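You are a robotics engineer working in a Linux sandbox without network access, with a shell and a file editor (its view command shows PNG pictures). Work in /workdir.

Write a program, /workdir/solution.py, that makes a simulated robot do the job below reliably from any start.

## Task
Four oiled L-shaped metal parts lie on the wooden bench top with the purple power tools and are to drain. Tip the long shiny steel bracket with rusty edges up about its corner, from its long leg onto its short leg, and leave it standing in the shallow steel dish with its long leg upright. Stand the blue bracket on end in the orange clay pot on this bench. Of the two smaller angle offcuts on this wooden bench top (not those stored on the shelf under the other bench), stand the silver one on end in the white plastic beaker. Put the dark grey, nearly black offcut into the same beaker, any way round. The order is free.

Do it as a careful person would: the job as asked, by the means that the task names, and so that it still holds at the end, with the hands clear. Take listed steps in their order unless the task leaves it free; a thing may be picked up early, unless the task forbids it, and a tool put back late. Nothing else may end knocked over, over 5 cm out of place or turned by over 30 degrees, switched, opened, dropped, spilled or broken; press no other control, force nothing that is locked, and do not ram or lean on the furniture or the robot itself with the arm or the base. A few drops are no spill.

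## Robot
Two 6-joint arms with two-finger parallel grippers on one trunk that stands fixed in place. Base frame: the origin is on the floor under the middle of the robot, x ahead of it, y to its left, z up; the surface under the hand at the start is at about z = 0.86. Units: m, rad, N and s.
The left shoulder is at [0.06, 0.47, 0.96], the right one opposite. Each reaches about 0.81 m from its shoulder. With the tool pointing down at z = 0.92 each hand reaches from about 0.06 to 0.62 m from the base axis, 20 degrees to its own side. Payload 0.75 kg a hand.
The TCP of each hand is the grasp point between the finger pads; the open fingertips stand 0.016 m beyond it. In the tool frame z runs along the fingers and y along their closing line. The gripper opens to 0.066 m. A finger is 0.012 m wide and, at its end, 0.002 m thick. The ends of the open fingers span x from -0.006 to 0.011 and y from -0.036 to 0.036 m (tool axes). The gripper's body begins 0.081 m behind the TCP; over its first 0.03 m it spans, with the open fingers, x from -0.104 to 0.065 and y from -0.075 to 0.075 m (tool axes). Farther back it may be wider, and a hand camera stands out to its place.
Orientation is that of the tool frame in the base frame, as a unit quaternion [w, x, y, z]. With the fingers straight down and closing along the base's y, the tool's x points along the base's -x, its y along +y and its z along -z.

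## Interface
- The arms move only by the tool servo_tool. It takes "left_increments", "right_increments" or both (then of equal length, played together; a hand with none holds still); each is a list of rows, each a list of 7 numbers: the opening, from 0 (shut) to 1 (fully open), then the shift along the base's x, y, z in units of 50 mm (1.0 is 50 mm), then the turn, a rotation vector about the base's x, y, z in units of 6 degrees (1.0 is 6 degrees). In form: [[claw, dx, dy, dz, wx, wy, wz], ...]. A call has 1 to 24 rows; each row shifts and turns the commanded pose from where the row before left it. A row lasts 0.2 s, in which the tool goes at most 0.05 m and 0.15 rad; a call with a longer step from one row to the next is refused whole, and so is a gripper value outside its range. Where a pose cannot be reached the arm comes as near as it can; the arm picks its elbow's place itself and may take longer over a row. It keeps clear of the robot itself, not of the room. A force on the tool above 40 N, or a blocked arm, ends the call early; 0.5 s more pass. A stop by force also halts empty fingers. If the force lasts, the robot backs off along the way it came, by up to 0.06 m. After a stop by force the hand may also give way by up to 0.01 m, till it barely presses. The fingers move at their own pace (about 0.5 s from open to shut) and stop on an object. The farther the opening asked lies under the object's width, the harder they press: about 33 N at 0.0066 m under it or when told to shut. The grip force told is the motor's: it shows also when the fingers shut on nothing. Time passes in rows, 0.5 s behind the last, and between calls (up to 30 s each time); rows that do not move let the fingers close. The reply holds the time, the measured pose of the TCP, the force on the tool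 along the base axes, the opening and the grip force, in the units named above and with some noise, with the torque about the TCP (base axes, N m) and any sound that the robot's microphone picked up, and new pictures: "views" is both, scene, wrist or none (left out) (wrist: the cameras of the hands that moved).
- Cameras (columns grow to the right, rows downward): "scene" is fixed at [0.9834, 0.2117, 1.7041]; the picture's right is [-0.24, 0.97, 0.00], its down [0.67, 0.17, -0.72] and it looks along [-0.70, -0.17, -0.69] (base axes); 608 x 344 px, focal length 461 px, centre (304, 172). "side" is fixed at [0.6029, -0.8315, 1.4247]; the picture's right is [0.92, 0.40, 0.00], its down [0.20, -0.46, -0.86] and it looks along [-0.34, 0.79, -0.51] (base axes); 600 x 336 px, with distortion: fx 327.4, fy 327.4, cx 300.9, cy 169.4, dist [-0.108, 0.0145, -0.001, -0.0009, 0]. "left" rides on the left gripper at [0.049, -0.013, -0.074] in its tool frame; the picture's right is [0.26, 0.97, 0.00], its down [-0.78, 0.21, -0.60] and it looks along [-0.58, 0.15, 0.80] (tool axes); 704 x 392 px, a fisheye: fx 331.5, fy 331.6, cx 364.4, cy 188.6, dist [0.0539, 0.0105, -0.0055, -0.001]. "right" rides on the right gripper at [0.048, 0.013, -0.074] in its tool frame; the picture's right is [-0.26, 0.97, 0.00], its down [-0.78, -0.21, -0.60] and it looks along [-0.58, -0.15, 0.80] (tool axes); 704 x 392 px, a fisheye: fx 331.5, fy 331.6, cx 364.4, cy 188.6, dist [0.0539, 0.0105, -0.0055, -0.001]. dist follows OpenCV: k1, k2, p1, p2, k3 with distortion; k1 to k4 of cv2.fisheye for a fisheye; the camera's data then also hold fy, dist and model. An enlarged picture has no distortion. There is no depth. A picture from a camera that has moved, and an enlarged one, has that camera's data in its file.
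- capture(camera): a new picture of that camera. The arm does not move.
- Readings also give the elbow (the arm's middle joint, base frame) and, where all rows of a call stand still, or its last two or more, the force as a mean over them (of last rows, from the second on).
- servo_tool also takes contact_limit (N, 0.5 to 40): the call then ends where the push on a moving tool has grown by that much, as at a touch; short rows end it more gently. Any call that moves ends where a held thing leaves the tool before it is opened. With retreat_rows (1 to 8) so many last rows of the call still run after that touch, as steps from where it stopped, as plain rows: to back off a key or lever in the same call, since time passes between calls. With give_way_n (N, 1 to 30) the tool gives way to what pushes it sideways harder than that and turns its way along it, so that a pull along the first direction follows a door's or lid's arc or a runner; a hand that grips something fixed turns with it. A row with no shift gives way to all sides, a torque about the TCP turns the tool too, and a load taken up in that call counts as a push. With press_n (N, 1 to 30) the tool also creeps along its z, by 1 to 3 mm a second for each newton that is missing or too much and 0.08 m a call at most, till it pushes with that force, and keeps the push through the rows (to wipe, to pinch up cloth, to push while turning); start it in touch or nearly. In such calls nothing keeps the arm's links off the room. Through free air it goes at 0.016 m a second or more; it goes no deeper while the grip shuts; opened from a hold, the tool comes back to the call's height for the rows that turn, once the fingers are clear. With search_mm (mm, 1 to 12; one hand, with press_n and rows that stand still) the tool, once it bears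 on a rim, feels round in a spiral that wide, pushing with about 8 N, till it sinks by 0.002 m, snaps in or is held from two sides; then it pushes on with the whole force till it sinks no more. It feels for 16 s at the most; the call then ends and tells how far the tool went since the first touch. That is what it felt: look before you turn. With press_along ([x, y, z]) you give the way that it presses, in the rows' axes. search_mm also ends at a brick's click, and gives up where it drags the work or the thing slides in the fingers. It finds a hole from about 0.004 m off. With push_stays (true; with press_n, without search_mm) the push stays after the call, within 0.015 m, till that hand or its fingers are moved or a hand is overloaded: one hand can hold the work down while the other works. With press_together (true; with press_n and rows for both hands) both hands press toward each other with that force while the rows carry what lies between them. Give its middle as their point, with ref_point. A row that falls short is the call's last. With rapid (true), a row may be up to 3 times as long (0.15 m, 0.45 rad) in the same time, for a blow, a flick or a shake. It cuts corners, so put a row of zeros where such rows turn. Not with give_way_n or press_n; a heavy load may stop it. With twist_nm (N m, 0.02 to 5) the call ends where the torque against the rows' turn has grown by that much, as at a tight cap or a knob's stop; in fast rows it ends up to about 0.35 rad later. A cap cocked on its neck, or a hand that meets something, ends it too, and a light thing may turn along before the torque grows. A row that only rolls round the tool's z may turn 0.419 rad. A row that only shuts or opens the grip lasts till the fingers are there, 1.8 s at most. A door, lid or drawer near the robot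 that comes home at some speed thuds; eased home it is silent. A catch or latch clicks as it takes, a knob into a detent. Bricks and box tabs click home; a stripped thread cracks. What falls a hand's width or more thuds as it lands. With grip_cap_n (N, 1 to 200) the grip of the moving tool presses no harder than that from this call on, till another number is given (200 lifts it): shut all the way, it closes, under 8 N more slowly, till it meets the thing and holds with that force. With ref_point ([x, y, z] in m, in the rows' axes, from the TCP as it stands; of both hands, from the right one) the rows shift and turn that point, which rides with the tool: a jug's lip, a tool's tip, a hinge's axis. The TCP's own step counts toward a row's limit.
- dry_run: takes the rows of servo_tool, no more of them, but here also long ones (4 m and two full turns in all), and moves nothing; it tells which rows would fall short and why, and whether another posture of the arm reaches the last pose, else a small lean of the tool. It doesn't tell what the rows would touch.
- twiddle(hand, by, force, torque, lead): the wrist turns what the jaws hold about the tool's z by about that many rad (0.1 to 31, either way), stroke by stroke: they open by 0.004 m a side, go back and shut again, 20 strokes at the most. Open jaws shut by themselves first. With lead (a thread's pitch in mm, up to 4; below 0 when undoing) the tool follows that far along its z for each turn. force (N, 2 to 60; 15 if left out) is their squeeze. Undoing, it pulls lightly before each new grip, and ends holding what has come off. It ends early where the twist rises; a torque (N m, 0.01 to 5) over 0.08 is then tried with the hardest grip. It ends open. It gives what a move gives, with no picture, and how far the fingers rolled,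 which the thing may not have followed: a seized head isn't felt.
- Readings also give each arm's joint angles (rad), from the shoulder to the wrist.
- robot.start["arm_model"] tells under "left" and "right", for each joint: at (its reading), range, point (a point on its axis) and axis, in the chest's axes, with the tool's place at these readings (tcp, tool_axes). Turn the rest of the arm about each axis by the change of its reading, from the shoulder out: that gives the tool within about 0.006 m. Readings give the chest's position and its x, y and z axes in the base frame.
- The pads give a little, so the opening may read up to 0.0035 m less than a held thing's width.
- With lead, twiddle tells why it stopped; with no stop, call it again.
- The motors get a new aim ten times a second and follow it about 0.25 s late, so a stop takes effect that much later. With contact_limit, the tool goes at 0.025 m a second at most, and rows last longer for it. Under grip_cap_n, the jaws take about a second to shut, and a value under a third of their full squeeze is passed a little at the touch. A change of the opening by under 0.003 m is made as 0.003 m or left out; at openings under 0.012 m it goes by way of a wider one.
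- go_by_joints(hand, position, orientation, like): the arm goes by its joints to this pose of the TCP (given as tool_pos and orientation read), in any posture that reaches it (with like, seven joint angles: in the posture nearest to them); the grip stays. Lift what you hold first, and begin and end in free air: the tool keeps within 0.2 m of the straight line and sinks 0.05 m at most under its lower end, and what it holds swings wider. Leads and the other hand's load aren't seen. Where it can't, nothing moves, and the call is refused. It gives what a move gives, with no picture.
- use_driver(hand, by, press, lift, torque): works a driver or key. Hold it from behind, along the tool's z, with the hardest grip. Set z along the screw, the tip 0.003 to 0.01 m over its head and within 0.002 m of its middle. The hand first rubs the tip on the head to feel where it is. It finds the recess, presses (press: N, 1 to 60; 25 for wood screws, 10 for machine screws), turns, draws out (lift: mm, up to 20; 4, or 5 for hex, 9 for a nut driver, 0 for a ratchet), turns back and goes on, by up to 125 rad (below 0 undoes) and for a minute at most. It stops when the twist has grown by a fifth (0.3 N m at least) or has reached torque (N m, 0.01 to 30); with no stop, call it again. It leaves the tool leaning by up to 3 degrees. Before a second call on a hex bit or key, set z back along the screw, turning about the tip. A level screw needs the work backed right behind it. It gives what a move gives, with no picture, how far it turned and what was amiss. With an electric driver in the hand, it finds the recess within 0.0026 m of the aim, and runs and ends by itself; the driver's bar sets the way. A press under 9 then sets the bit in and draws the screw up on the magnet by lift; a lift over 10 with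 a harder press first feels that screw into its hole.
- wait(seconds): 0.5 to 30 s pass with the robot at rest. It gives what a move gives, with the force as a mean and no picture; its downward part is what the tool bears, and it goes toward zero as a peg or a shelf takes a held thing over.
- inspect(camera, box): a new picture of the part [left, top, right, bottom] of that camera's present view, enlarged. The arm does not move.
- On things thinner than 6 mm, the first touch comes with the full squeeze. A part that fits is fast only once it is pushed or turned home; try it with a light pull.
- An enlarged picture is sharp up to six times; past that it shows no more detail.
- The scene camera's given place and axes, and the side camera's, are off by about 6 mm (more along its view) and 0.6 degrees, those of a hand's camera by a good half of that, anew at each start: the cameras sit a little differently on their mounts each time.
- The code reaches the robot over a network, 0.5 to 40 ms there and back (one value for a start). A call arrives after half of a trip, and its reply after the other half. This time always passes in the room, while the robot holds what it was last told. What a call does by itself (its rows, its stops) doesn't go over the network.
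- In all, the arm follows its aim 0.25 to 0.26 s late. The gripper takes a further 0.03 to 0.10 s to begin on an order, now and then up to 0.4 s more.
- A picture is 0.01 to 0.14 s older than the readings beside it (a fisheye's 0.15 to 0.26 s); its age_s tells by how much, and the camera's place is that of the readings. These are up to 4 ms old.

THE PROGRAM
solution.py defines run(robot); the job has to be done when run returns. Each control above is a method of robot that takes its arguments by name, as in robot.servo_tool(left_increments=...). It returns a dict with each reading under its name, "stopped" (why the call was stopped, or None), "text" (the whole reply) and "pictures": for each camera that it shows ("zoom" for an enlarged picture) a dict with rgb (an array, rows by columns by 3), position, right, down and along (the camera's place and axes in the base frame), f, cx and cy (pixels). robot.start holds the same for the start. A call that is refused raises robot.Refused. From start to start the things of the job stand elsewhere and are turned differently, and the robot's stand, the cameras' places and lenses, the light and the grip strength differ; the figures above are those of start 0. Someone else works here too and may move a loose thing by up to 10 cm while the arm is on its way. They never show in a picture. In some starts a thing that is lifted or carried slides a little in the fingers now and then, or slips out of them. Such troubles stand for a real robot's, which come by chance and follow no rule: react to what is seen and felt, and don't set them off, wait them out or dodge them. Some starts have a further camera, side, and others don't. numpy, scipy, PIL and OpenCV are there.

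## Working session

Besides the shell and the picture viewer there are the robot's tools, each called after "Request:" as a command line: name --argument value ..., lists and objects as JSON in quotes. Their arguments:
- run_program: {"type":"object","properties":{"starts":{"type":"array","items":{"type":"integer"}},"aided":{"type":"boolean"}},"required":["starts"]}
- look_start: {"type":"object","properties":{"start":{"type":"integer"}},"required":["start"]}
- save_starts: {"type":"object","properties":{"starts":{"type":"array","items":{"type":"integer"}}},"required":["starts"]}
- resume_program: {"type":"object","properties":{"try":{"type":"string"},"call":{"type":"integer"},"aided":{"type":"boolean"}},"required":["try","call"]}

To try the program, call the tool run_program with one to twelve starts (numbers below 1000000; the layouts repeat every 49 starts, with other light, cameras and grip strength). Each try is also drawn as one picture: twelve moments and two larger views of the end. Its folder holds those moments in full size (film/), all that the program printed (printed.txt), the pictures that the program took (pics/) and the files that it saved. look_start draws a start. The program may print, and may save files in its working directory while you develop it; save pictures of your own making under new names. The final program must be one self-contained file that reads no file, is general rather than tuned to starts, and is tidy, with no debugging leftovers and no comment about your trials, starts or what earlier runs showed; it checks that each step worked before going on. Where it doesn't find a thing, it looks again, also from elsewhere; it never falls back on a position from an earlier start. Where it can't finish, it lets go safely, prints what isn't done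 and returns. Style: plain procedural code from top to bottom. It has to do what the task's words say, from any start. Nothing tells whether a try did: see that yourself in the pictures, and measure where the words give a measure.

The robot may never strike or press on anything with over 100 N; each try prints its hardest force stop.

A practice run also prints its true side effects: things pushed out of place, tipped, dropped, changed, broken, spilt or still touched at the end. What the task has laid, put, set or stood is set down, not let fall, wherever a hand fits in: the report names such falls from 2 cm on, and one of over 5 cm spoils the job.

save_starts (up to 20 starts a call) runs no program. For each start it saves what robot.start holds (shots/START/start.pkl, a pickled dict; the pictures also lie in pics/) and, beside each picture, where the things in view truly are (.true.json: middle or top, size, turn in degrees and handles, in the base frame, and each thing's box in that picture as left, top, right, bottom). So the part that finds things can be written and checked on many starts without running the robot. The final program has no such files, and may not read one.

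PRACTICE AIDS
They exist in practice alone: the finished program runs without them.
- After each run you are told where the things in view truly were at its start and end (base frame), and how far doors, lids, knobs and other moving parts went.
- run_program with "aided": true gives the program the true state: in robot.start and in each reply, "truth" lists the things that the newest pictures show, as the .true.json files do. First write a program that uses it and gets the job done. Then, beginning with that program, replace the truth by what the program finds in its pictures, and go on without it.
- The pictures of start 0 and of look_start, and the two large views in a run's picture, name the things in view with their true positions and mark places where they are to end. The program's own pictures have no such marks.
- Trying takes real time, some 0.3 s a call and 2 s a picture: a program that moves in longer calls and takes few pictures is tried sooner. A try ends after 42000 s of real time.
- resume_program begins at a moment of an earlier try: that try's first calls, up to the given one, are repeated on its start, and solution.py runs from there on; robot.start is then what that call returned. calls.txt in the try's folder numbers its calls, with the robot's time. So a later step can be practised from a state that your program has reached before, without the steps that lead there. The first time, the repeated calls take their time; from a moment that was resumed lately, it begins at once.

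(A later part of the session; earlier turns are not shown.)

```bash
cd /workdir; cat src/4_plan.py
```

```text
# ---------------------------------------------------------------- clearance and reach

def tool_spheres():
    """The gripper as spheres (x, y, z, radius), and points on one finger."""
    spheres = []
    for frame, half, _ in blocks(GRIPPER):
        radius = half.min()
        points = block_points([(frame, half - radius, 0)], 1.3 * radius)
        spheres.append(np.column_stack([points, np.full(len(points), 1.2 * radius + 0.002)]))
    finger = []
    for z in (0.0165, 0.011, 0.005, -0.002, -0.010, -0.019, -0.030, -0.042, -0.056, -0.070):
        x0, x1, y0, y1 = finger_section(z)
        finger.append(grid([x0, x1] if z > 0 else [x0, (x0 + x1) / 2, x1], [y0, y1], [z]))
    return np.vstack(spheres), np.vstack(finger)


BODY, FINGER_POINTS = tool_spheres()
PART_POINTS = {name: block_points(part_blocks(name), 0.011) for name in PARTS}
PART_POINTS = {name: points[np.unique(np.round(points / 0.006), axis=0, return_index=True)[1]]
               for name, points in PART_POINTS.items()}


def obstacles(w, hand, without=()):
    """The boxes and the cups that a hand has to keep clear of."""
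    solids = blocks(OUTFIT, where(w, "bench")) + blocks(STAND)
    for other in HANDS:
        if hand and other != hand:
            solids += [(frame, half, rounding + 0.02) for frame, half, rounding in arm_solids(w, other)]
    names = [name for name in w.things if name not in without and not w.things[name].hand]
    solids += [solid for name in names if name in PARTS for solid in part_blocks(name, where(w, name))]
    return Record(solids=solids, cups=[(name, where(w, name)) for name in names if name in CUPS])


def distance(room, points, radii=0.0):
    """For each set of points, how near it comes to an obstacle (up to 4 cm)."""
    low, high = points.min(-2) - np.max(radii) - 0.04, points.max(-2) + np.max(radii) + 0.04
    best = np.full(len(points), 0.04)
    for solid in room.solids:
        reach = np.abs(solid[0][:3, :3]) @ solid[1] + solid[2]
        near = ((low < solid[0][:3, 3] + reach) & (high > solid[0][:3, 3] - reach)).all(-1)
        if near.any():
            best[near] = np.minimum(best[near], (block_distance([solid], points[near]) - radii).min(-1))
    for name, frame in room.cups:
        near = ((low < frame[:3, 3] + (0.06, 0.06, 0.14)) & (high > frame[:3, 3] - 0.06)).all(-1)
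        if near.any():
            best[near] = np.minimum(best[near], (wall_distance(name, frame, points[near]) - radii).min(-1))
    return best


def hand_clearance(room, hand, tools, opening):
    finger = FINGER_POINTS + (0, opening / 2, 0)
    body = apply(tools, BODY[:, :3])
    wrist, elbow = apply(tools, (0, 0, -WRIST)), forward(hand, inverse(hand, tools))[1]
    forearm = wrist[:, None] + (elbow - wrist)[:, None] * np.linspace(0, 0.7, 6)[:, None]
    return np.min([distance(room, apply(tools, np.vstack([finger, finger * (1, -1, 1)]))),
                   distance(room, body, BODY[:, 3]), distance(room, forearm, 0.042),
                   (body[..., 2] - BODY[:, 3]).min(-1) - BENCH_Z + 0.003], 0)


def tightness(clearance):
    """The cost of a narrow gap."""
    return np.where(clearance < 0.002, np.inf, 8 * ramp(clearance, 0.016, 0) ** 3)


def strain(joints):
    """The cost of being near a joint's limit, a stretched arm or a straight wrist."""
    margin = np.minimum(joints - JOINT_LOW, JOINT_HIGH - joints)
    return np.where(margin.min(-1) < 0, np.inf, 1.5 * (ramp(margin, 0.25, 0) ** 2).sum(-1))


def sequence_costs(w, room, hand, sequences, opening):
    """The cost of each row of tool poses that the arm is to pass through in turn."""
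    joints = joints_for(w, hand, sequences)
    costs = strain(joints).max(-1)
    costs[np.abs(np.diff(joints, axis=1)).max((1, 2), initial=0) > 1.2] = np.inf
    clearance = np.full(len(costs), 0.04)
    for k in range(sequences.shape[1]):
        live = np.isfinite(costs) & (clearance >= 0.002)
        if live.any():
            clearance[live] = np.minimum(clearance[live], hand_clearance(room, hand, sequences[live, k], opening))
    return costs + tightness(clearance)


def in_hand_view(hand, points):
    """Whether the hand's camera sees points that are given in the tool's frame."""
    ray = points - (0.049, 0, -0.074)
    angle = np.arctan2(-ray[..., 0], ray[..., 2])
    return (angle > 9 * DEG) & (angle < 65 * DEG)


# ---------------------------------------------------------------- grips and placings

def foot_frame(name, grip):
    """A frame in the middle of the end that a part will stand on, with z toward the grip."""
    _, b, width, _ = PARTS[name]
    if name in BRACKETS:
        return pose(turn(1, np.pi / 2), (0, 0, b / 2))
    end = np.sign(grip[1, 3])
    return pose(turn(0, -end * np.pi / 2), (0.013, -end * width / 2, 0.013))


def hover_height(cup):
    return CUPS[cup].profile[-1][1] - CUPS[cup].seat + (0.016 if cup == "dish" else 0.025)


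def withdrawn(tools, name):
    """Where the opened hand goes from a part that it has stood up."""
    return raised(tools @ pose(position=(0, 0, -0.03)), 0.025)


def best_placing(w, hand, name, grips, extra, opening):
    """The best way to stand a part in its cup with one of these grips, or None."""
    cup, foot = GOAL[name], foot_frame(name, grips[0])
    offsets = 0.021 * turn(2, np.arange(8) * np.pi / 4)[..., 0] if cup == "beaker" else np.zeros((1, 3))
    feet = pose(turn(2, np.arange(0, 360, 10) * DEG)[:, None], offsets + CUPS[cup].seat * UP).reshape(-1, 4, 4)
    parts, lift = where(w, cup) @ feet @ inv(foot), hover_height(cup)
    room = obstacles(w, None, [name] + [cup] * (name in BRACKETS))
    fit = np.min([distance(room, apply(raised(parts, h), PART_POINTS[name])) for h in (0, lift / 2, lift)], 0)
    costs = tightness(fit + (0.004 if cup == "beaker" else 0))
    good = np.isfinite(costs)
    if not good.any():
        return None
    tools = (parts[good, None] @ grips).reshape(-1, 4, 4)
    unseen = ~in_hand_view(hand, apply(inv(grips), foot[:3, 3]))
    costs = (costs[good, None] + extra + 1.5 * unseen).ravel()
    sequences = np.stack([raised(tools, lift), raised(tools, lift / 2), tools, withdrawn(tools, name)], 1)
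    costs += sequence_costs(w, obstacles(w, None, [name]), hand, sequences, opening)
    costs += 0.08 * np.abs(joints_for(w, hand, tools) - w.arms[hand].aim).sum(-1)
    best = costs.argmin()
    if not np.isfinite(costs[best]):
        return None
    return Record(cost=costs[best], cup=cup, lift=lift, grip=grips[best % len(grips)],
                  foot=feet[good][best // len(grips)], foot_frame=foot)


def swivels(grip, pivot):
    """The grips into which an edge grip can swivel with the bracket upright, and their costs."""
    angles = np.arange(-150, 151, 10) * DEG
    grips = grip @ twist(np.outer(angles, [0, 0, 0, 0, 1, 0]), pivot)
    keep = -grips[:, 0, 2] > np.cos(68 * DEG)
    return grips[keep], 0.4 * np.abs(angles[keep])


def pinches(name, frame, for_standing):
    """Grips on the faces of a leg that stands upright, as (grip, cost, thickness)."""
    a, b, width, t = PARTS[name]
    found = []
    for leg, (normal, length) in enumerate(((2, a), (0, b))):
        if abs(frame[2, normal]) > 0.25:
            continue
        corners = apply(frame, block_points(part_blocks(name)[leg:leg + 1], 1))
        for sign in (-1, 1):
            inward = sign * unit(np.cross(UP, frame[:3, normal]))
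            span, top = corners @ inward, corners[:, 2].max()
            long_way = span.max() - span.min() > 0.1
            if for_standing and not long_way:
                continue
            for lean in np.arange(15, 51, 5) * DEG if for_standing else np.arange(-40, 51, 15) * DEG:
                depth = min(top - corners[:, 2].min() - 0.009, 0.026) - 0.0055 * abs(np.sin(lean))
                if for_standing:
                    options = [(span.min() + e + 0.012 * np.sin(lean), cost + 1.5 * ramp(lean, 40 * DEG, 10 * DEG))
                               for e, cost in ((0.015, 0.0), (0.009, 0.7))]
                else:
                    options = [(span.mean() + share * np.ptp(span) + 0.01 * np.sin(lean), abs(share) + lean ** 2)
                               for share in ((-0.3, 0, 0.3) if long_way else (0,))]
                for along, cost in options:
                    point = corners.mean(0) + (along - span.mean()) * inward
                    point[2] = top - depth
                    found.append((inv(frame) @ tool_pose(point, np.arctan2(inward[1], inward[0]), lean), cost))
    return np.array([grip for grip, _ in found]).reshape(-1, 4, 4), np.array([cost for _, cost in found])


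def above(tools):
    """The pose from which a hand comes straight down onto a grip."""
    return raised(tools, np.maximum(BENCH_Z + 0.066 - apply(tools, FINGERTIP)[..., 2], 0.035))


def room_with(w, name, frame):
    room = obstacles(w, None, [name])
    room.solids += part_blocks(name, frame)
    return room


def pinch_costs(w, hand, name, frame, grips):
    """For each pinch on a part that lies so, its cost and the opening to come down with."""
    tools = frame @ grips
    sequences = np.stack([tools, raised(tools, 0.02), above(tools)], 1)
    openings = np.array([0.030, 0.020])
    costs = np.array([sequence_costs(w, room_with(w, name, frame), hand, sequences, o) for o in openings])
    return costs.min(0), openings[costs.argmin(0)]


def edge_pivot(lean):
    """The point between the fingertips about which a flat leg swivels when it is gripped so."""
    return FINGERTIP + np.multiply.outer(np.tanh(lean / (8 * DEG)), (0.004, 0, 0)) - (0, 0, 0.002)


def tipping_parts(name, frame, slide, shares):
    """The poses of a bracket as it is tipped up about its corner, which may slide a little."""
    shares = np.asarray(shares)
    angle = shares * (np.pi / 2 - np.arcsin(frame[2, 0]))
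    return frame @ pose(turn(1, -angle), np.outer(slide * (1 - np.cos(angle)), (1, 0, 0)))


def tipping_tools(name, frame, reach, facing, first, last, slide, shares):
    """The poses of the hand that tips it, leaning from first to last, for stacks of these leans."""
    points = apply(tipping_parts(name, frame, slide, shares), (reach, 0, 0.002))
    heading = np.arctan2(-facing * frame[1, 0], -facing * frame[0, 0])
    leans = first[..., None] + (last - first)[..., None] * np.asarray(shares)
    return tool_pose(points, heading, leans, edge_pivot(first)[..., None, :])


def best_tipping(w, hand, name, frame):
    """The best way to grip a lying bracket's long leg by its edges and tip it up, or None."""
    if name not in BRACKETS or frame[2, 2] < 0.97:
        return None
    first, last = grid(np.arange(-50, 51, 10) * DEG, np.arange(-60, 61, 15) * DEG).T
    length, shares, best = PARTS[name][0], np.linspace(0, 1, 5), None
    for reach, slide in ((length - 0.028, 0.0), (length - 0.018, 0.0), (length - 0.02, 0.04), (length - 0.02, 0.08)):
        parts = tipping_parts(name, frame, slide, shares)
        parts = np.concatenate([parts[1:], raised(parts[-1:], 0.02)])
        room = obstacles(w, None, [name])
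        base = tightness(distance(room, apply(parts, PART_POINTS[name])).min() + 0.004)
        base += 0.3 * (reach > length - 0.025) + slide * (60 if name == "steel" else 8)
        if not np.isfinite(base) or (best and base >= best.cost) or not on_bench(w, apply(parts[-2], (0, 0, 0.03)), 0):
            continue
        for facing in (1, -1):
            tools = tipping_tools(name, frame, reach, facing, first, last, slide, shares)
            starts = tools[::9, 0]
            openings = np.array([0.062, 0.053])
            sequences = np.stack([starts, raised(starts, 0.02), above(starts)], 1)
            picks = np.array([sequence_costs(w, room_with(w, name, frame), hand, sequences, o) for o in openings])
            costs = base + np.repeat(picks.min(0), 9) + 0.6 * np.abs(last - first + facing * np.pi / 2) + 0.7 * (facing < 0)
            live = np.isfinite(costs)
            sequences = np.concatenate([tools, raised(tools[:, -1:], 0.02)], 1)[live]
            costs[live] += sequence_costs(w, room, hand, sequences, PARTS[name][2])
            k = costs.argmin()
            if np.isfinite(costs[k]) and (not best or costs[k] < best.cost):
                best = Record(cost=costs[k], hand=hand, name=name, kind="tip", grip=inv(frame) @ tools[k, 0],
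                              opening=openings[picks.argmin(0)[k // 9]], reach=reach, facing=facing,
                              first=first[k], last=last[k], slide=slide, pivot=edge_pivot(first[k]))
    return best


def best_pick(w, hand, name, frame, known):
    """The best way for a hand to take a part that lies so and stand it in its cup, or None.
    The costs of placing are remembered in known."""
    def placing_cost(grips, extra, opening):
        key = (hand, name, *np.round(grips[0, :3].ravel(), 2))
        if key not in known:
            placing = best_placing(w, hand, name, grips, extra, opening)
            known[key] = placing.cost if placing else np.inf
        return known[key]

    cup_distance = norm(where(w, GOAL[name])[:2, 3] - SHOULDER[hand][:2])
    if cup_distance > 0.78:
        return None
    if name in BRACKETS and frame[2, 2] > 0.97:
        hanging = tool_pose((PARTS[name][0] - 0.02) * UP, 0.0, 0.0)
        grips, _ = swivels(pose(turn(1, np.pi / 2)) @ hanging, FINGERTIP)
        cost = placing_cost(grips, 0.0, FULL_OPENING)
        best = best_tipping(w, hand, name, frame) if np.isfinite(cost) else None
        if best:
            best.cost += cost
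        return best
    grips, extra = pinches(name, frame, True)
    if name in BRACKETS:
        keep = grips[:, 0, 3] > PARTS[name][0] / 2
        grips, extra = grips[keep], extra[keep]
    if not len(grips):
        return None
    costs, openings = pinch_costs(w, hand, name, frame, grips)
    costs, best = costs + extra, None
    for k in np.argsort(costs):
        if not np.isfinite(costs[k]) or (best and costs[k] + 0.8 > best.cost):
            break
        cost = costs[k] + placing_cost(grips[k:k + 1], 0.0, 0.016)
        if np.isfinite(cost) and (not best or cost < best.cost):
            best = Record(cost=cost, hand=hand, name=name, kind="stand", grip=grips[k], opening=openings[k])
    return best


def cheapest(plans):
    return min((plan for plan in plans if plan), key=lambda plan: plan.cost, default=None)


def free_spots(w, name, frame):
    """Poses like this one all over the bare top, with room around them, the nearest first."""
    (x0, y0), (x1, y1) = FREE_TOP
    x, y, yaw = grid(np.arange(x0 + 0.03, x1, 0.03), np.arange(y0 + 0.2, y1 - 0.1, 0.035), np.arange(-180, 180, 20) * DEG).T
    middle = apply(frame, middle_of(name)) * (1, 1, 0)
    places = apply(where(w, "bench"), np.column_stack([x, y, 0 * x])) * (1, 1, 0)
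    spots = pose(turn(2, yaw), places) @ pose(position=-middle) @ frame
    effort = 3 * norm(places - middle, axis=1) + 0.3 * np.abs(yaw)
    good = on_bench(w, apply(spots, block_points(part_blocks(name), 1)), 0.012).all(1) & (effort < 2)
    good[good] = distance(obstacles(w, None, [name]), apply(spots[good], PART_POINTS[name][::2])) > 0.022
    order = np.argsort(effort[good])
    return spots[good][order], effort[good][order]


def best_shift(w, name, known):
    """The best way to lay a part where a hand can take it better, or None."""
    frame = where(w, name)
    grips, extra = pinches(name, frame, False)
    if not len(grips):
        return None
    spots, effort = free_spots(w, name, frame)
    ways = []
    for hand in HANDS:
        costs, openings = pinch_costs(w, hand, name, frame, grips)
        ways += [(costs[k] + extra[k], hand, grips[k], openings[k]) for k in np.argsort(costs + extra)[:5]
                 if np.isfinite(costs[k])]
    if not ways or not len(spots):
        return None
    lay = np.array([cost + strain(joints_for(w, hand, np.stack([spots @ grip, above(spots @ grip)]))).max(0)
                    for cost, hand, grip, _ in ways])
    order = np.argsort(effort + lay.min(0) + 1.5 * w.random.random(len(spots)))
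    best = None
    for count, k in enumerate(order[:160]):
        if not np.isfinite(lay[:, k].min()) or (best and count > 25 and (best.cost < 5 or count > 80)):
            break
        then = cheapest(best_pick(w, hand, name, spots[k], known) for hand in HANDS)
        if not then or (best and then.cost + effort[k] >= best.cost):
            continue
        for cost, hand, grip, opening in ways:
            cost += then.cost + effort[k] + pinch_costs(w, hand, name, spots[k], grip[None])[0][0]
            if np.isfinite(cost) and (not best or cost < best.cost):
                best = Record(cost=cost, hand=hand, name=name, kind="shift", grip=grip, opening=opening, spot=spots[k])
    return best


def next_plan(w, names):
    """What to do next: stand a part that is easy to take, or else lay one better."""
    known = {}
    best = cheapest(best_pick(w, hand, name, where(w, name), known) for name in names for hand in HANDS)
    if best and best.cost < 5:
        return best
    shift = cheapest(best_shift(w, name, known) for name in names)
    return shift if shift and (not best or shift.cost + 1.5 < best.cost) else best
```

```bash
cd /workdir; cat src/5_move.py src/6_task.py
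```

```text
# ---------------------------------------------------------------- moving

class Setback(Exception):
    """A step didn't go as planned; the hand gets clear and the step is planned anew."""


def dead_band(hand, joints):
    """How far each joint trails its command because of friction."""
    reach = norm(apply(forward(hand, joints)[0], (0, 0, -WRIST))[:2] - SHOULDER[hand][:2])
    return np.array([0.18, 0.25 + 1.6 * reach, 0.3, 0.15, 0.15, 0.1]) * DEG


def send(w, hand, rows, **options):
    arm = w.arms[hand]
    before = read_joints(w, hand)
    rows = [[float(np.clip(arm.opening / FULL_OPENING, 0, 1)), *map(float, row)] for row in rows]
    w.reply = w.robot.servo_tool(**{hand + "_increments": rows}, **options)
    fade_drift(w, hand, norm(read_joints(w, hand) - before))
    if w.reply["stopped"]:
        arm.aim, arm.slack = read_joints(w, hand), np.zeros(6)
        raise Setback(w.reply["stopped"])


def play(w, hand, path, speed, start=None, take_up=True):
    """Move through these joint readings at so many metres a row. The path is counted from the
    present readings, so that an error left over is made good, unless a start is given."""
    arm = w.arms[hand]
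    here = read_joints(w, hand) if start is None else start
    command, commands = here + arm.slack * dead_band(hand, here), []
    last = forward(hand, command)[0]
    for joints in path:
        ends = forward(hand, np.linspace(here, joints, 5))[0]
        steps = max(norm(np.diff(ends[:, :3, 3], axis=0), axis=1).sum() / speed,
                    np.abs(joints - here).max() / (4.5 * speed), 1)
        for step in np.linspace(here, joints, int(np.ceil(steps - 0.2)) + 1)[1:]:
            if take_up:
                arm.slack = np.clip(arm.slack + (step - here) / (0.12 * DEG), -1, 1)
            here = step
            commands.append(here + arm.slack * dead_band(hand, here))
    rows = []
    for tool in forward(hand, np.array(commands))[0]:
        row = np.append((tool[:3, 3] - last[:3, 3]) / 0.05, vector_of(tool @ inv(last)) / (6 * DEG))
        pieces = int(max(norm(row[:3]) / 0.9, norm(row[3:]) / 1.35)) + 1
        rows += [row / pieces] * pieces
        last = tool
    rows.append(np.zeros(6))
    arm.aim = here
    for k in range(0, len(rows), 24):
        send(w, hand, rows[k:k + 24])


def lag(w, hand, point=FINGERTIP):
    """How far a point of the tool is from where it was sent."""
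    return apply(where(w, hand), point) - apply(tool_at(w, hand, w.arms[hand].aim), point)


def move_through(w, hand, tools, speed, start=None):
    path = joints_for(w, hand, np.array(tools))
    steps = np.diff(np.vstack([read_joints(w, hand), path]), axis=0)
    if (np.minimum(path - JOINT_LOW, JOINT_HIGH - path) < -0.11).any() or np.abs(steps).max() > 1.0:
        raise Setback("out of the arm's reach")
    play(w, hand, path, speed, start)


def move_straight(w, hand, tool, speed=0.012):
    here = where(w, hand)
    six = np.append(tool[:3, 3] - here[:3, 3], vector_of(tool @ inv(here)))
    count = int(max(norm(six[:3]) / speed, norm(six[3:]) / 0.06)) + 1
    move_through(w, hand, twist(np.outer(np.arange(1, count + 1) / count, six), here[:3, 3]) @ here, speed)


def settle(w, hand, tool, point=FINGERTIP, tolerance=0.0018):
    """Nudge the joints until a point of the tool is where it should be."""
    goal = joints_for(w, hand, tool)
    for _ in range(6):
        here, now = read_joints(w, hand), where(w, hand)
        if norm(apply(now, point) - apply(tool, point)) < tolerance and norm(vector_of(now @ inv(tool))) < DEG:
            break
        if np.abs(goal - here).max() > 0.25:
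            raise Setback("the arm didn't get there")
        play(w, hand, [np.where(np.abs(goal - here) > 0.08 * DEG, goal, here)], 0.012)


def set_fingers(w, hand, opening, rows=3, **options):
    w.arms[hand].opening = opening
    send(w, hand, np.zeros((rows, 6)), **options)


def touch_down(w, hand, tool, point, beyond=0.012):
    """Lower the tool toward a pose until it stops following, and leave it barely pressing."""
    arm = w.arms[hand]
    heights = [apply(where(w, hand), point)[2]]
    drop = heights[0] - apply(tool, point)[2]
    start = read_joints(w, hand) - joints_for(w, hand, raised(tool, drop))
    origin = read_joints(w, hand)
    for depth in np.arange(drop - 0.002, -beyond - 0.005, -0.002):
        play(w, hand, [joints_for(w, hand, raised(tool, depth)) + start], 0.01, origin)
        origin = arm.aim
        heights.append(apply(where(w, hand), point)[2])
        if len(heights) > 2 and heights[-3] - heights[-1] < 0.0009 and lag(w, hand, point)[2] > 0.004:
            back = joints_for(w, hand, raised(tool, depth + lag(w, hand, point)[2] - 0.001)) + start
            play(w, hand, [back], 0.01, origin, take_up=False)
            return
    raise Setback("felt nothing underneath")


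def load_poses(name, grip, hanging, tools):
    """The poses of a held part; in an edge grip it hangs down between the fingertips."""
    if not hanging:
        return tools @ inv(grip)
    weight = apply(inv(grip), (0.38 * PARTS[name][0], 0, 0.008)) - FINGERTIP
    angle = np.arctan2(-tools[:, 2, 0], -tools[:, 2, 2]) - np.arctan2(weight[0], weight[2])
    return tools @ twist(np.outer(angle, [0, 0, 0, 0, 1, 0]), FINGERTIP) @ inv(grip)


def find_path(w, hand, goal, load=None, hanging=False):
    """A clear way to the goal's joint readings, over a map of likely postures; or None."""
    room, opening = obstacles(w, hand), max(w.reply[hand + "_width"], w.arms[hand].opening)
    grip = grip_on(w, load) if load else None

    def clearance(tools):
        gaps = np.minimum(hand_clearance(room, hand, tools, opening), apply(tools, FINGERTIP)[:, 2] - BENCH_Z)
        if load:
            points = apply(load_poses(load, grip, hanging, tools), PART_POINTS[load])
            gaps = np.min([gaps, distance(room, points) - 0.005 * hanging, points[..., 2].min(-1) - BENCH_Z], 0)
        return np.where(hanging & (np.abs(tools[:, 2, 1]) > 0.35), -1, gaps)

    ends = np.array([read_joints(w, hand), goal])
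    end_tools = tool_at(w, hand, ends)
    end_gaps = clearance(end_tools)

    def allowed(joints):
        tools = tool_at(w, hand, joints)
        away = (norm(tools[:, None, :3, 3] - end_tools[:, :3, 3], axis=-1)
                + 0.1 * norm(tools[:, None, :3, :3] - end_tools[:, :3, :3], axis=(-1, -2)))
        return clearance(tools) >= np.minimum((end_gaps + 0.25 * away - 0.003).min(1), 0.022)

    lifted = np.array([raised(end_tools @ pose(position=(0, 0, -back)), height)
                       for back in (0, 0.04) for height in (0.025, 0.05, 0.09, 0.14, 0.2)])
    lifted = np.clip(joints_for(w, hand, lifted), JOINT_LOW, JOINT_HIGH)
    for count in (60, 400):
        picks, share = w.random.integers(len(lifted), size=(2, count)), w.random.random((count, 1))
        nodes = lifted[picks[0], 0] * share + lifted[picks[1], 1] * (1 - share)
        nodes += w.random.standard_normal((count, 6)) * w.random.random((count, 1)) * (0.3, 0.3, 0.3, 0.5, 0.4, 0.5)
        if hanging:
            tools = tool_at(w, hand, nodes)
            level = rotation_of(np.cross(UP, tools[:, :3, 1]) * tools[:, 2, 1:2])
            nodes = joints_for(w, hand, pose(level @ tools[:, :3, :3], tools[:, :3, 3]))
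        nodes = np.vstack([lifted.reshape(-1, 6), np.clip(nodes, JOINT_LOW, JOINT_HIGH)])
        nodes = np.vstack([ends, nodes[allowed(nodes)]])
        lengths = norm((nodes[:, None] - nodes) * (1.5, 1.5, 1.2, 0.5, 0.7, 0.35), axis=-1)
        graph, cleared = lengths ** 1.3 + 0.12, set()
        for _ in range(count + 150):
            total, previous = dijkstra(graph, indices=1, return_predecessors=True)
            if not np.isfinite(total[0]):
                break
            route = [0]
            while route[-1] != 1:
                route.append(previous[route[-1]])
            for i, j in set(zip(route, route[1:])) - cleared:
                if allowed(np.linspace(nodes[i], nodes[j], int(lengths[i, j] / 0.03) + 3)).all():
                    cleared.add((i, j))
                else:
                    graph[i, j] = graph[j, i] = 0
            if cleared.issuperset(zip(route, route[1:])):
                return nodes[route[1:]]
    return None


def travel(w, hand, tool, load=None, hanging=False):
    path = find_path(w, hand, joints_for(w, hand, tool), load, hanging)
    if path is None:
        raise Setback("no clear way")
    play(w, hand, path, 0.018 if load else 0.028)


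def park(w, hand):
    """Take a hand up and out to its own side."""
    tool = tool_pose((0.29, 1.15 * SHOULDER[hand][1], 1.17), 0.0, 15 * DEG)
    if norm(where(w, hand)[:3, 3] - tool[:3, 3]) > 0.05:
        travel(w, hand, tool)


# ---------------------------------------------------------------- looking

def zoom_on(w, camera, point, reach):
    """An enlarged view of a fixed camera around a point, or None if it doesn't see it."""
    picture = w.fixed[camera]
    axes = np.array([picture[k] for k in ("right", "down", "along")])
    local = axes @ (point - picture["position"])
    pixel, size = project(picture, local), np.array(picture["rgb"].shape[1::-1])
    if not in_picture(picture, pixel):
        return None
    half = np.minimum(reach * picture["f"] / norm(local) * size / size[1], size / 2)
    pixel = np.clip(pixel, half, size - half)
    box = [int(value) for value in np.append(pixel - half, pixel + half)]
    return new_view(w, camera, w.robot.inspect(camera=camera, box=box)["pictures"]["zoom"])


def take_views(w, hand, point, reach=0.13):
    views = [zoom_on(w, camera, point, reach) for camera in w.fixed]
    if hand:
        views.append(new_view(w, hand, w.robot.capture(camera=hand)["pictures"][hand]))
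    return [view for view in views if view]


def freeze(w, views):
    for view in views:
        view.frozen = camera_at(w, view)
    return views


def middle(w, name):
    return apply(where(w, name), middle_of(name) + (CUPS[name].profile[-1][1] / 2 * UP if name in CUPS else 0))


def observe(w, views, watched=()):
    """Bring what is known up to date with new pictures. The watched things, and any that
    don't show where they were, are sought all over the top. Gives those found elsewhere."""
    names = list(w.things) + [view.camera for view in views if view.camera in HANDS]
    before = w.x.copy(), w.cov.copy(), dict(w.things)
    update(w, views, names)
    moved = {}
    for name in list(w.things):
        seen, share = support(w, views, name)
        doubtful = seen > 0.15 and share < 0.4
        if name != "bench" and not w.things[name].hand and (doubtful or name in watched):
            old = where(w, name)
            if search(w, views, name, resting_poses(name)[:None if doubtful else 1]):
                moved[name] = old, where(w, name)
    if moved:
        w.x, w.cov, w.things = before
        for name, (old, new) in moved.items():
            for part in PARTS:
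                if GOAL[part] == name and part in w.things and not w.things[part].hand and in_cup(w, part):
                    set_thing(w, part, pose(position=new[:3, 3] - old[:3, 3]) @ where(w, part), LOOSE)
            set_thing(w, name, new, LYING)
        update(w, views, names)
    return list(moved)


def look(w, hand, watched, point=None):
    views = take_views(w, hand, middle(w, watched[0]) if point is None else point)
    observe(w, views, watched)
    return views


def viewpoints(w, hand, point):
    """Poses from which a hand's camera sees a point between the open fingers, the best first."""
    heading, lean, height = grid(np.arange(-180, 180, 15) * DEG, np.arange(-20, 51, 10) * DEG, [1.10, 1.14, 1.18]).T
    rotation = tool_pose(np.zeros(3), heading, lean)[:, :3, :3]
    sight = rotation @ unit(np.array([-0.55, 0, 0.83]))
    eye = point + sight * ((height + 0.08 - point[2]) / np.minimum(sight[:, 2], -0.1))[:, None]
    tools = pose(rotation, eye - rotation @ (0.049, 0, -0.074))
    joints = joints_for(w, hand, tools)
    costs = strain(joints) + 12 * norm(eye - point, axis=1) + 0.25 * np.abs(joints - read_joints(w, hand)).sum(1)
    good = np.isfinite(costs)
    tools, costs, eye = tools[good], costs[good], eye[good]
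    costs[hand_clearance(obstacles(w, hand), hand, tools, FULL_OPENING) < 0.035] = np.inf
    around = point + grid([-0.05, 0, 0.05], [-0.05, 0, 0.05], [0.01])
    outfit = blocks(OUTFIT[1:], where(w, "bench"))
    costs += [4 * behind_blocks(outfit, place, around, 0.005).mean() for place in eye]
    return tools[np.argsort(costs)[:np.isfinite(costs).sum()]]


def go_and_see(w, hand, point, watched=(), rank=0):
    """Look at a point with a hand's camera from nearby. Gives the views, if it can get there."""
    tools = viewpoints(w, hand, point)
    if not len(tools):
        return []
    w.arms[hand].opening = FULL_OPENING
    travel(w, hand, tools[min(rank, len(tools) - 1)])
    views = take_views(w, hand, point, 0.15)
    observe(w, views, watched)
    return freeze(w, views)


SEARCH_ORDER = ("bench", "pot", "beaker", "blue", "dark", "dish", "steel", "silver")


def survey(w):
    """Find everything with the fixed cameras, then with both hands, which calibrates these."""
    pictures = w.robot.start["pictures"]
    fixed = [new_view(w, camera, pictures[camera]) for camera in w.fixed]
    for name in SEARCH_ORDER:
        if "bench" in w.things or name == "bench":
            if search(w, fixed, name, [np.eye(3)]):
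                update(w, fixed, [name])
    views = [new_view(w, hand, pictures[hand]) for hand in HANDS]
    if "bench" not in w.things and not search(w, views, "bench", [np.eye(3)]):
        return
    for view in views:
        update(w, [view], list(w.things) + [view.camera])
    views = freeze(w, fixed + views)
    for rank in (0, 12, 40):
        for hand, places in (("right", (0.08, -0.2)), ("left", (0.2, 0.48))):
            for y in places:
                views += go_and_see(w, hand, apply(where(w, "bench"), (-0.17, y, 0.02)), rank=rank)
            park(w, hand)
        for name in SEARCH_ORDER[1:]:
            if name not in w.things or support(w, views, name)[1] < 0.62:
                w.things.pop(name, None)
        for name in SEARCH_ORDER[1:]:
            if name not in w.things and search(w, views, name, [np.eye(3)]):
                update(w, views, [name])
        if len(w.things) == len(SEARCH_ORDER):
            return


# ---------------------------------------------------------------- the steps

def long_axis(name, frame):
    return frame[:3, 0] if name in BRACKETS else frame[:3, 1]


def in_cup(w, name):
    """Whether a part is on end with its lower end down in its cup."""
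    frame, cup = where(w, name), CUPS[GOAL[name]]
    points = apply(inv(where(w, GOAL[name])) @ frame, PART_POINTS[name])
    low = points[points[:, 2] < points[:, 2].min() + 0.012].mean(0)
    return (abs(long_axis(name, frame)[2]) > np.cos((10 if name == "steel" else 35) * DEG)
            and norm(low[:2]) < cup.profile[0][0] and low[2] < cup.seat + 0.025)


def shifted(before, after, name):
    """How far the farthest point of a thing has gone between two poses."""
    points = PART_POINTS.get(name, np.zeros((1, 3)))
    return norm(apply(before, points) - apply(after, points), axis=1).max()


def still_held(w, hand, name):
    """Check by the opening that the part is between the fingers."""
    if abs(w.reply[hand + "_width"] - w.arms[hand].holding) > max(0.0012, 0.15 * w.arms[hand].holding):
        raise Setback(TITLE[name] + " has slipped out")


def pick(w, plan):
    """Bring the hand over the part, look, come down on it and grip it."""
    hand, name, planned = plan.hand, plan.name, where(w, plan.name)

    def target():
        look(w, hand, [name])
        if shifted(planned, where(w, name), name) > 0.012:
            raise Setback(TITLE[name] + " isn't where it was")
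        return where(w, name) @ plan.grip

    park(w, HANDS[1 - HANDS.index(hand)])
    w.arms[hand].opening = FULL_OPENING
    travel(w, hand, above(planned @ plan.grip))
    tool = target()
    w.arms[hand].opening = plan.opening
    move_straight(w, hand, raised(tool, 0.028))
    settle(w, hand, raised(tool, 0.028))
    tool = target()
    if plan.kind == "tip":
        move_straight(w, hand, raised(tool, 0.007), 0.008)
        settle(w, hand, raised(tool, 0.007))
        touch_down(w, hand, tool, FINGERTIP)
    else:
        move_straight(w, hand, tool, 0.008)
        settle(w, hand, tool)
    set_fingers(w, hand, 0.0, 5, grip_cap_n=200)
    width, thickness = w.reply[hand + "_width"], PARTS[name][2 if plan.kind == "tip" else 3]
    if not thickness - 0.0022 < width < thickness + 0.003:
        raise Setback("the fingers missed " + TITLE[name])
    w.arms[hand].holding = width
    frame = inv(where(w, hand)) @ where(w, name)
    square = rotation_of(np.cross((inv(plan.grip)[:3, :3] @ plan.grip[:3, :3])[:, 1], frame[:3, :3] @ plan.grip[:3, 1]))
    frame = pose(square.T, FINGERTIP - square.T @ FINGERTIP) @ frame
    frame[1, 3] += inv(plan.grip)[1, 3] - (frame @ plan.grip)[1, 3] - inv(plan.grip)[1, 3]
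    set_thing(w, name, frame, [0.002, 0.0007, 0.002, 1.5 * DEG, 2 * DEG, 1.5 * DEG], hand)


def check_load(w, hand, name, hanging, watched=(), point=None):
    """See how the part sits in the fingers now."""
    still_held(w, hand, name)
    loosen(w, name, [0.003, 0.0003, 0.003, DEG, (7 if hanging else 3) * DEG, DEG])
    return look(w, hand, [name, *watched], point)


def tip_up(w, plan):
    """Swing the gripped end up around the bracket's corner until the short leg lies flat."""
    hand, name = plan.hand, plan.name
    frame, tool = where(w, name), where(w, plan.hand)
    lying = pose(turn(2, np.arctan2(frame[1, 0], frame[0, 0])), np.append(frame[:2, 3], BENCH_Z))
    reach = apply(inv(lying) @ tool, plan.pivot)[0]
    shares = np.linspace(0, 1, 25)
    tools = tipping_tools(name, lying, reach, plan.facing, plan.first, plan.last, plan.slide, shares)
    parts = tipping_parts(name, lying, plan.slide, shares)
    for first, last in ((1, 8), (9, 17), (18, 24)):
        move_through(w, hand, tools[first:last + 1], 0.01)
        still_held(w, hand, name)
        set_thing(w, name, inv(tools[last]) @ parts[last], [0.003, 0.001, 0.003, 2 * DEG, 4 * DEG, 2 * DEG], hand)
    views = check_load(w, hand, name, True)
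    move_straight(w, hand, raised(where(w, hand), 0.025))
    return views


def let_go(w, hand, name, wide):
    """Loosen the grip by degrees, so that the part settles before the fingers leave it."""
    for force in (10, 3):
        set_fingers(w, hand, 0.0, 3, grip_cap_n=force)
    frame = where(w, name)
    set_fingers(w, hand, w.reply[hand + "_width"] + 0.005)
    set_thing(w, name, frame, LOOSE)
    set_fingers(w, hand, wide, grip_cap_n=200)


def stand_in_cup(w, hand, name, pivot=None):
    """Carry the held part over its cup, lower it until it stands, and let go."""
    cup, hanging = GOAL[name], pivot is not None
    wide = FULL_OPENING if hanging else 0.016
    for _ in range(4):
        grip = grip_on(w, name)
        grips, extra = swivels(grip, pivot) if hanging else (grip[None], 0.0)
        placing = best_placing(w, hand, name, grips, extra, wide)
        if not placing:
            raise Setback("no way into " + TITLE[cup])
        cup_was = where(w, cup)
        stood = placing.foot @ inv(placing.foot_frame)
        hover = raised(cup_was @ stood @ placing.grip, placing.lift)
        travel(w, hand, hover, name, hanging)
        if hanging:
            frame = load_poses(name, grip, True, where(w, hand)[None])[0]
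            set_thing(w, name, inv(where(w, hand)) @ frame, [0.002, 0.001, 0.002, DEG, 6 * DEG, DEG], hand)
        rim = apply(cup_was, (0, 0, CUPS[cup].profile[-1][1] + 0.03))
        check_load(w, hand, name, hanging, [cup], rim)
        if shifted(cup_was, where(w, cup), cup) < 0.01 and shifted(inv(placing.grip), inv(grip_on(w, name)), name) < 0.04:
            break
    else:
        raise Setback("can't line up with " + TITLE[cup])

    def lower_to(height, tolerance):
        """Bring the part's foot to a height over its place, the part upright."""
        grip = grip_on(w, name)
        frame = pose(position=where(w, cup)[:3, 3]) @ pose(cup_was[:3, :3]) @ stood
        tool, foot = raised(frame @ grip, height), apply(inv(grip), placing.foot_frame[:3, 3])
        move_straight(w, hand, tool, 0.01)
        settle(w, hand, tool, foot, tolerance)
        still_held(w, hand, name)
        return frame @ grip, foot

    for _ in range(3):
        tool, foot = lower_to(placing.lift - 0.006, 0.002)
        expected = where(w, name)
        check_load(w, hand, name, hanging, [cup], rim)
        if shifted(cup_was, where(w, cup), cup) > 0.015:
            raise Setback(TITLE[cup] + " isn't where it was")
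        if shifted(expected, where(w, name), name) < 0.004:
            break
    tool, foot = lower_to(0.012, 0.0015)
    touch_down(w, hand, tool, foot, 0.022)
    let_go(w, hand, name, wide)
    move_straight(w, hand, withdrawn(where(w, hand), name), 0.008)


def lay_down(w, hand, name, spot):
    """Lay the held part on the bench."""
    tool = spot @ grip_on(w, name)
    travel(w, hand, above(tool), name)
    check_load(w, hand, name, False)
    if distance(obstacles(w, hand), apply(spot[None], PART_POINTS[name]))[0] < 0.008:
        raise Setback("the place is taken")
    level = grip_on(w, name)
    droop = BENCH_Z - apply(tool @ inv(level), PART_POINTS[name])[:, 2].min()
    move_straight(w, hand, raised(tool, 0.008 + max(droop, 0)), 0.01)
    touch_down(w, hand, tool, FINGERTIP, 0.015)
    let_go(w, hand, name, 0.022)
    set_thing(w, name, spot, LYING)
    move_straight(w, hand, above(where(w, hand)))
    look(w, hand, [name])


def carry_out(w, plan):
    hand, name = plan.hand, plan.name
    pick(w, plan)
    if plan.kind == "tip":
        tip_up(w, plan)
    else:
        move_straight(w, hand, above(where(w, hand)), 0.01)
        check_load(w, hand, name, False)
    if plan.kind == "shift":
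        lay_down(w, hand, name, plan.spot)
    else:
        stand_in_cup(w, hand, name, plan.pivot if plan.kind == "tip" else None)
        go_and_see(w, hand, middle(w, name), [name])


def recover(w, plan):
    """After a setback: free the hand, take it up and look at the part again."""
    hand, name = plan.hand, plan.name
    if w.things[name].hand:
        set_thing(w, name, where(w, name), LOOSE)
    set_fingers(w, hand, max(plan.opening, w.reply[hand + "_width"]), grip_cap_n=200)
    move_straight(w, hand, above(where(w, hand)))
    go_and_see(w, hand, middle(w, name), [name])


def run(robot):
    w = new_world(robot)
    survey(w)
    for _ in range(20):
        left = [name for name in PARTS if name in w.things and GOAL[name] in w.things and not in_cup(w, name)]
        plan = next_plan(w, left) if left else None
        if not plan:
            break
        try:
            carry_out(w, plan)
        except Setback as setback:
            print("Setback:", setback)
            recover(w, plan)
    for hand in HANDS:
        park(w, hand)
```

```bash
cd /workdir; cat dev/viz.py dev/tru.py dev/plan49.py dev/tile.py; ls runs shots | head -80; cat solution.py
```

```text
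import sys;sys.path.insert(0,'/workdir/dev')
import numpy as np,cv2,sol as S
from tile import tile
np.set_printoptions(linewidth=200,suppress=True)
def dots(im,uv,c,k,r=10):
    for p in uv:
        if np.abs(p).max()<3000: cv2.circle(im,tuple(np.round(((p+.5)*k-.5)*16).astype(int)),r,c,-1,cv2.LINE_AA,4)
def draw(w,v,names=None,k=1,outfit=False):
    im=cv2.resize(v.picture['rgb'],None,fx=k,fy=k,interpolation=cv2.INTER_CUBIC)
    names=names or [n for n in w.things if n!='bench']+([v.camera] if v.frozen is None and v.camera in S.HANDS else [])
    for l in S.outlines(w,[v],names):
        o,q=S.nearest_edges(l,3);g=(np.abs(o)<1.5)&(q>0.15);dots(im,l.pixels[g],(0,255,0),k);dots(im,l.pixels[~g],(255,0,0),k)
    if outfit:
        T=S.inv(S.camera_at(w,v));sph=S.unit(np.random.randn(200,3))
        for f,h,r in S.blocks(S.OUTFIT,S.where(w,'bench'))+S.blocks(S.STAND):
            P=(S.block_points([(f,h,r)],max(0.05,h.max()/3))[:,None]+r*sph).reshape(-1,3);uv=S.project(v.picture,S.apply(T,P));uv=uv[np.abs(uv).max(1)<1500]
            if len(uv)>2: cv2.polylines(im,[cv2.convexHull(np.round(((uv+.5)*k-.5)*16).astype(np.int32))],True,(0,255,255),1,cv2.LINE_AA,4)
    return im
class Fake:
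    def __init__(s,start): s.start=start
import json,glob,pickle,numpy as np
from vis0 import truth_things
REF={'driver drill chuck':(0.565,-0.236),'heat gun':(0.605,-0.441),'driver drill':(0.662,-0.271),'sponge':(0.565,0.33),'spare trimmer guard':(0.558,0.52),'right batten screw':(0.565,-0.15),'left batten screw':(0.565,-0.01)}
def start(s): return pickle.load(open(f'/workdir/shots/{s}/start.pkl','rb'))
def listing(s):
    T={}
    for f in sorted(glob.glob(f'/workdir/shots/{s%49}/pics/*.true.json')):
        for t in json.load(open(f))['things']: T[(t['name'],tuple(t['centre']))]=t
    return list(T.values())
def truth(s):
    tr=listing(s);th=truth_things(tr)
    o=np.median([np.array(t['centre'][:2])-REF[t['name']] for t in tr if t['name'] in REF],0)+REF['driver drill chuck']
    th['bench']=np.eye(4);th['bench'][:3,3]=[*o,0.86];return th
_t=truth
def truth(s):
    import warnings
    with warnings.catch_warnings():
        warnings.simplefilter('ignore');th=_t(s)
    th['bench'][:2,3]=pickle.load(open('/workdir/dev/bench.pkl','rb'))[s%49];return th
from viz import *
import tru,time
def sim(s):
    st=tru.start(s);w=S.new_world(Fake(st))
    for n,T in tru.truth(s).items(): S.set_thing(w,n,T,[0]*6)
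    left=list(S.PARTS);out=[];t=time.time()
    for k in range(10):
        if not left: break
        p=S.next_plan(w,left)
        if not p: out.append('NONE:'+','.join(left));break
        if p.kind=='shift': S.set_thing(w,p.name,p.spot,[0]*6);out.append('SHIFT %s %s %.1f'%(p.name,p.hand[0],p.cost));continue
        if p.kind=='tip':
            F=S.where(w,p.name);T=S.tipping_tools(p.name,F,p.reach,p.facing,p.first,p.last,p.slide,[1.])[0];g=S.inv(S.tipping_parts(p.name,F,p.slide,[1.])[0])@T
            pl=S.best_placing(w,p.hand,p.name,*S.swivels(g,p.pivot),0.066);d='f%d %d>%d s%d'%(p.facing,round(p.first/S.DEG),round(p.last/S.DEG),p.slide*100)
        else: pl=S.best_placing(w,p.hand,p.name,p.grip[None],0.,0.016);d='l%d'%round(np.degrees(np.arccos(-p.grip[2,2])))
        if not pl: out.append('NOPLACE '+p.name);break
        S.set_thing(w,p.name,S.where(w,pl.cup)@pl.foot@S.inv(pl.foot_frame),[0]*6);left.remove(p.name);out.append('%s %s %.1f/%.1f %s'%(p.name,p.hand[0],p.cost,pl.cost,d))
    print(s,'%.0fs'%(time.time()-t),' | '.join(out),flush=True)
for s in eval(sys.argv[1]): sim(s)
import cv2,numpy as np
def tile(ims,path,cols=3,scale=1.0,rgb=True):
    ims=[np.ascontiguousarray(i[:,:,::-1] if rgb else i) if i.ndim==3 else np.dstack([i]*3) for i in ims]
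    if scale!=1: ims=[cv2.resize(i,None,fx=scale,fy=scale,interpolation=cv2.INTER_AREA if scale<1 else cv2.INTER_CUBIC) for i in ims]
    h=max(i.shape[0] for i in ims);w=max(i.shape[1] for i in ims)
    ims=[cv2.copyMakeBorder(i,0,h-i.shape[0],0,w-i.shape[1],0) for i in ims]
    while len(ims)%cols: ims.append(ims[0]*0)
    cv2.imwrite(path,np.vstack([np.hstack(ims[i:i+cols]) for i in range(0,len(ims),cols)]))
runs:
005_start0
006_start0
006_start3
006_start6
006_start7
007_start0
008_start6
008_start7
009_start0
009_start7

shots:
0
1
10
1000
11
12
123456
13
14
15
16
17
18
19
2
20
2001
21
22
23
24
25
26
27
28
29
3
30
31
31337
32
33
34
35
36
37
38
39
4
40
41
42
43
44
45
46
47
48
49
5
50
500001
6
654321
7
77777
8
9
999999
import sys; sys.path.insert(0,'/workdir/dev')
from ex import *
def run(robot):
    th=truth_things(robot.start['truth']);a=Arm(robot,'left');b=Arm(robot,'right');log=[]
    p=robot.start['pictures']['scene'];eye=np.array(p['position'])
    b.joints(tool([0.25,-0.55,1.2],180,0))
    X=np.array([0.42,0.40,1.17])
    if eye[0]>0.97 and eye[0]<0.99:
        d=(X-eye)/np.linalg.norm(X-eye);z=np.cross(d,np.cross([0,0,-1.],d));z/=-np.linalg.norm(z)
        if z[2]>0: z=-z
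        s=np.cross(d,z)
        for k,R in enumerate([np.array([np.cross(d,z),d,z]).T,np.array([d,np.cross(z,d),z]).T,np.array([-d,np.cross(z,-d),z]).T]):
            T=pose(R,X+0.08*z);print(ik('left',T))
            try:
                a.r=robot.go_by_joints(hand='left',position=list(T[:3,3]),orientation=list(np.roll(Rot.from_matrix(R).as_quat(),1)));a.cmd=T
            except robot.Refused as e: print(e);continue
            for o in (1,0.5,0):
                a.grip(o,views='wrist');log.append(('shape',a.r,zoom(robot,'scene',X,0.14),zoom(robot,'scene',X+0.05*z,0.06)))
        a.open=1
        T=tool([0.35,0.40,1.16],180,10);a.r=robot.go_by_joints(hand='left',position=list(T[:3,3]),orientation=list(np.roll(Rot.from_matrix(T[:3,:3]).as_quat(),1)));a.cmd=T
    for T in (tool([0.35,0.40,1.13],180,20),tool([0.66,0.35,1.13],180,45)):
        a.joints(T,hold=2);q0=ik('left',T)
        for dq in list(np.arange(0.5,4.1,0.5))+list(np.arange(3.5,-4.1,-0.5))+[-3,-2,-1,0,4,-4,0]:
            q=q0+np.radians(dq);a.line(fk('left',q),hold=1);log.append(('fr',q,rq(a.r,'left'),a.r['t'],a.r['stopped']))
    pickle.dump(log,open('log.pkl','wb'))
    for name,side in (('silver',-1),('dark',1)):
        P=th[name];N='angle offcut'
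        s=np.sign(P[1,1]);ax=s*P[:3,1];G=tool(app(P,np.array([0.0015,s*0.060,0.022])),np.degrees(np.arctan2(ax[1],ax[0])),5)
        a.open=1;a.joints(up(G,0.16));a.line(up(G,0.05),hold=2,views='wrist');say(a,name)
        E=inv(correction(a,th));a.open=0.4
        a.line(up(G,-0.004)@E,v=0.01,hold=2)
        a.grip(0,grip_cap_n=200,views='wrist');say(a,'shut',N,G[:3,3]);C=a.cmd.copy()
        a.line(up(C,0.05),v=0.01,hold=2,views='scene');say(a,'lift',N,G[:3,3])
        for cap in (14,10,7,5,3,2):
            a.grip(0,n=6,grip_cap_n=cap,views='scene');say(a,'cap%d'%cap,N,G[:3,3])
        a.grip(0,n=6,grip_cap_n=3)
        for k in range(3):
            a.line(up(C,0.08+0.04*k),v=0.01,hold=2,views='both');say(a,'lift',N,G[:3,3])
        zoom(robot,'scene',G[:3,3]+[0,0,0.1])
        a.line(up(C,0.19),v=0.01,hold=2,views='both');say(a,'lift',N,G[:3,3]);zoom(robot,'scene',G[:3,3]+[0,0,0.1])
        a.grip(0,n=6,grip_cap_n=200,views='both');say(a,'tight',N,G[:3,3])
        a.line(up(C,0.26),v=0.02,hold=2,views='both');say(a,'lift',N,G[:3,3])
        C=a.cmd.copy();C[:2,3]=th['beaker'][:2,3]+[0.0,side*0.02];C[2,3]=1.19;a.line(C,v=0.02,hold=2,views='both');a.line(up(C,-0.15),v=0.015,hold=2,views='both');touch(a,0.003);a.grip(0.3,views='both');say(a,'open',N,G[:3,3]);a.line(C,hold=2,views='both')
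        del th[name]
    print('\n'*3000)
```

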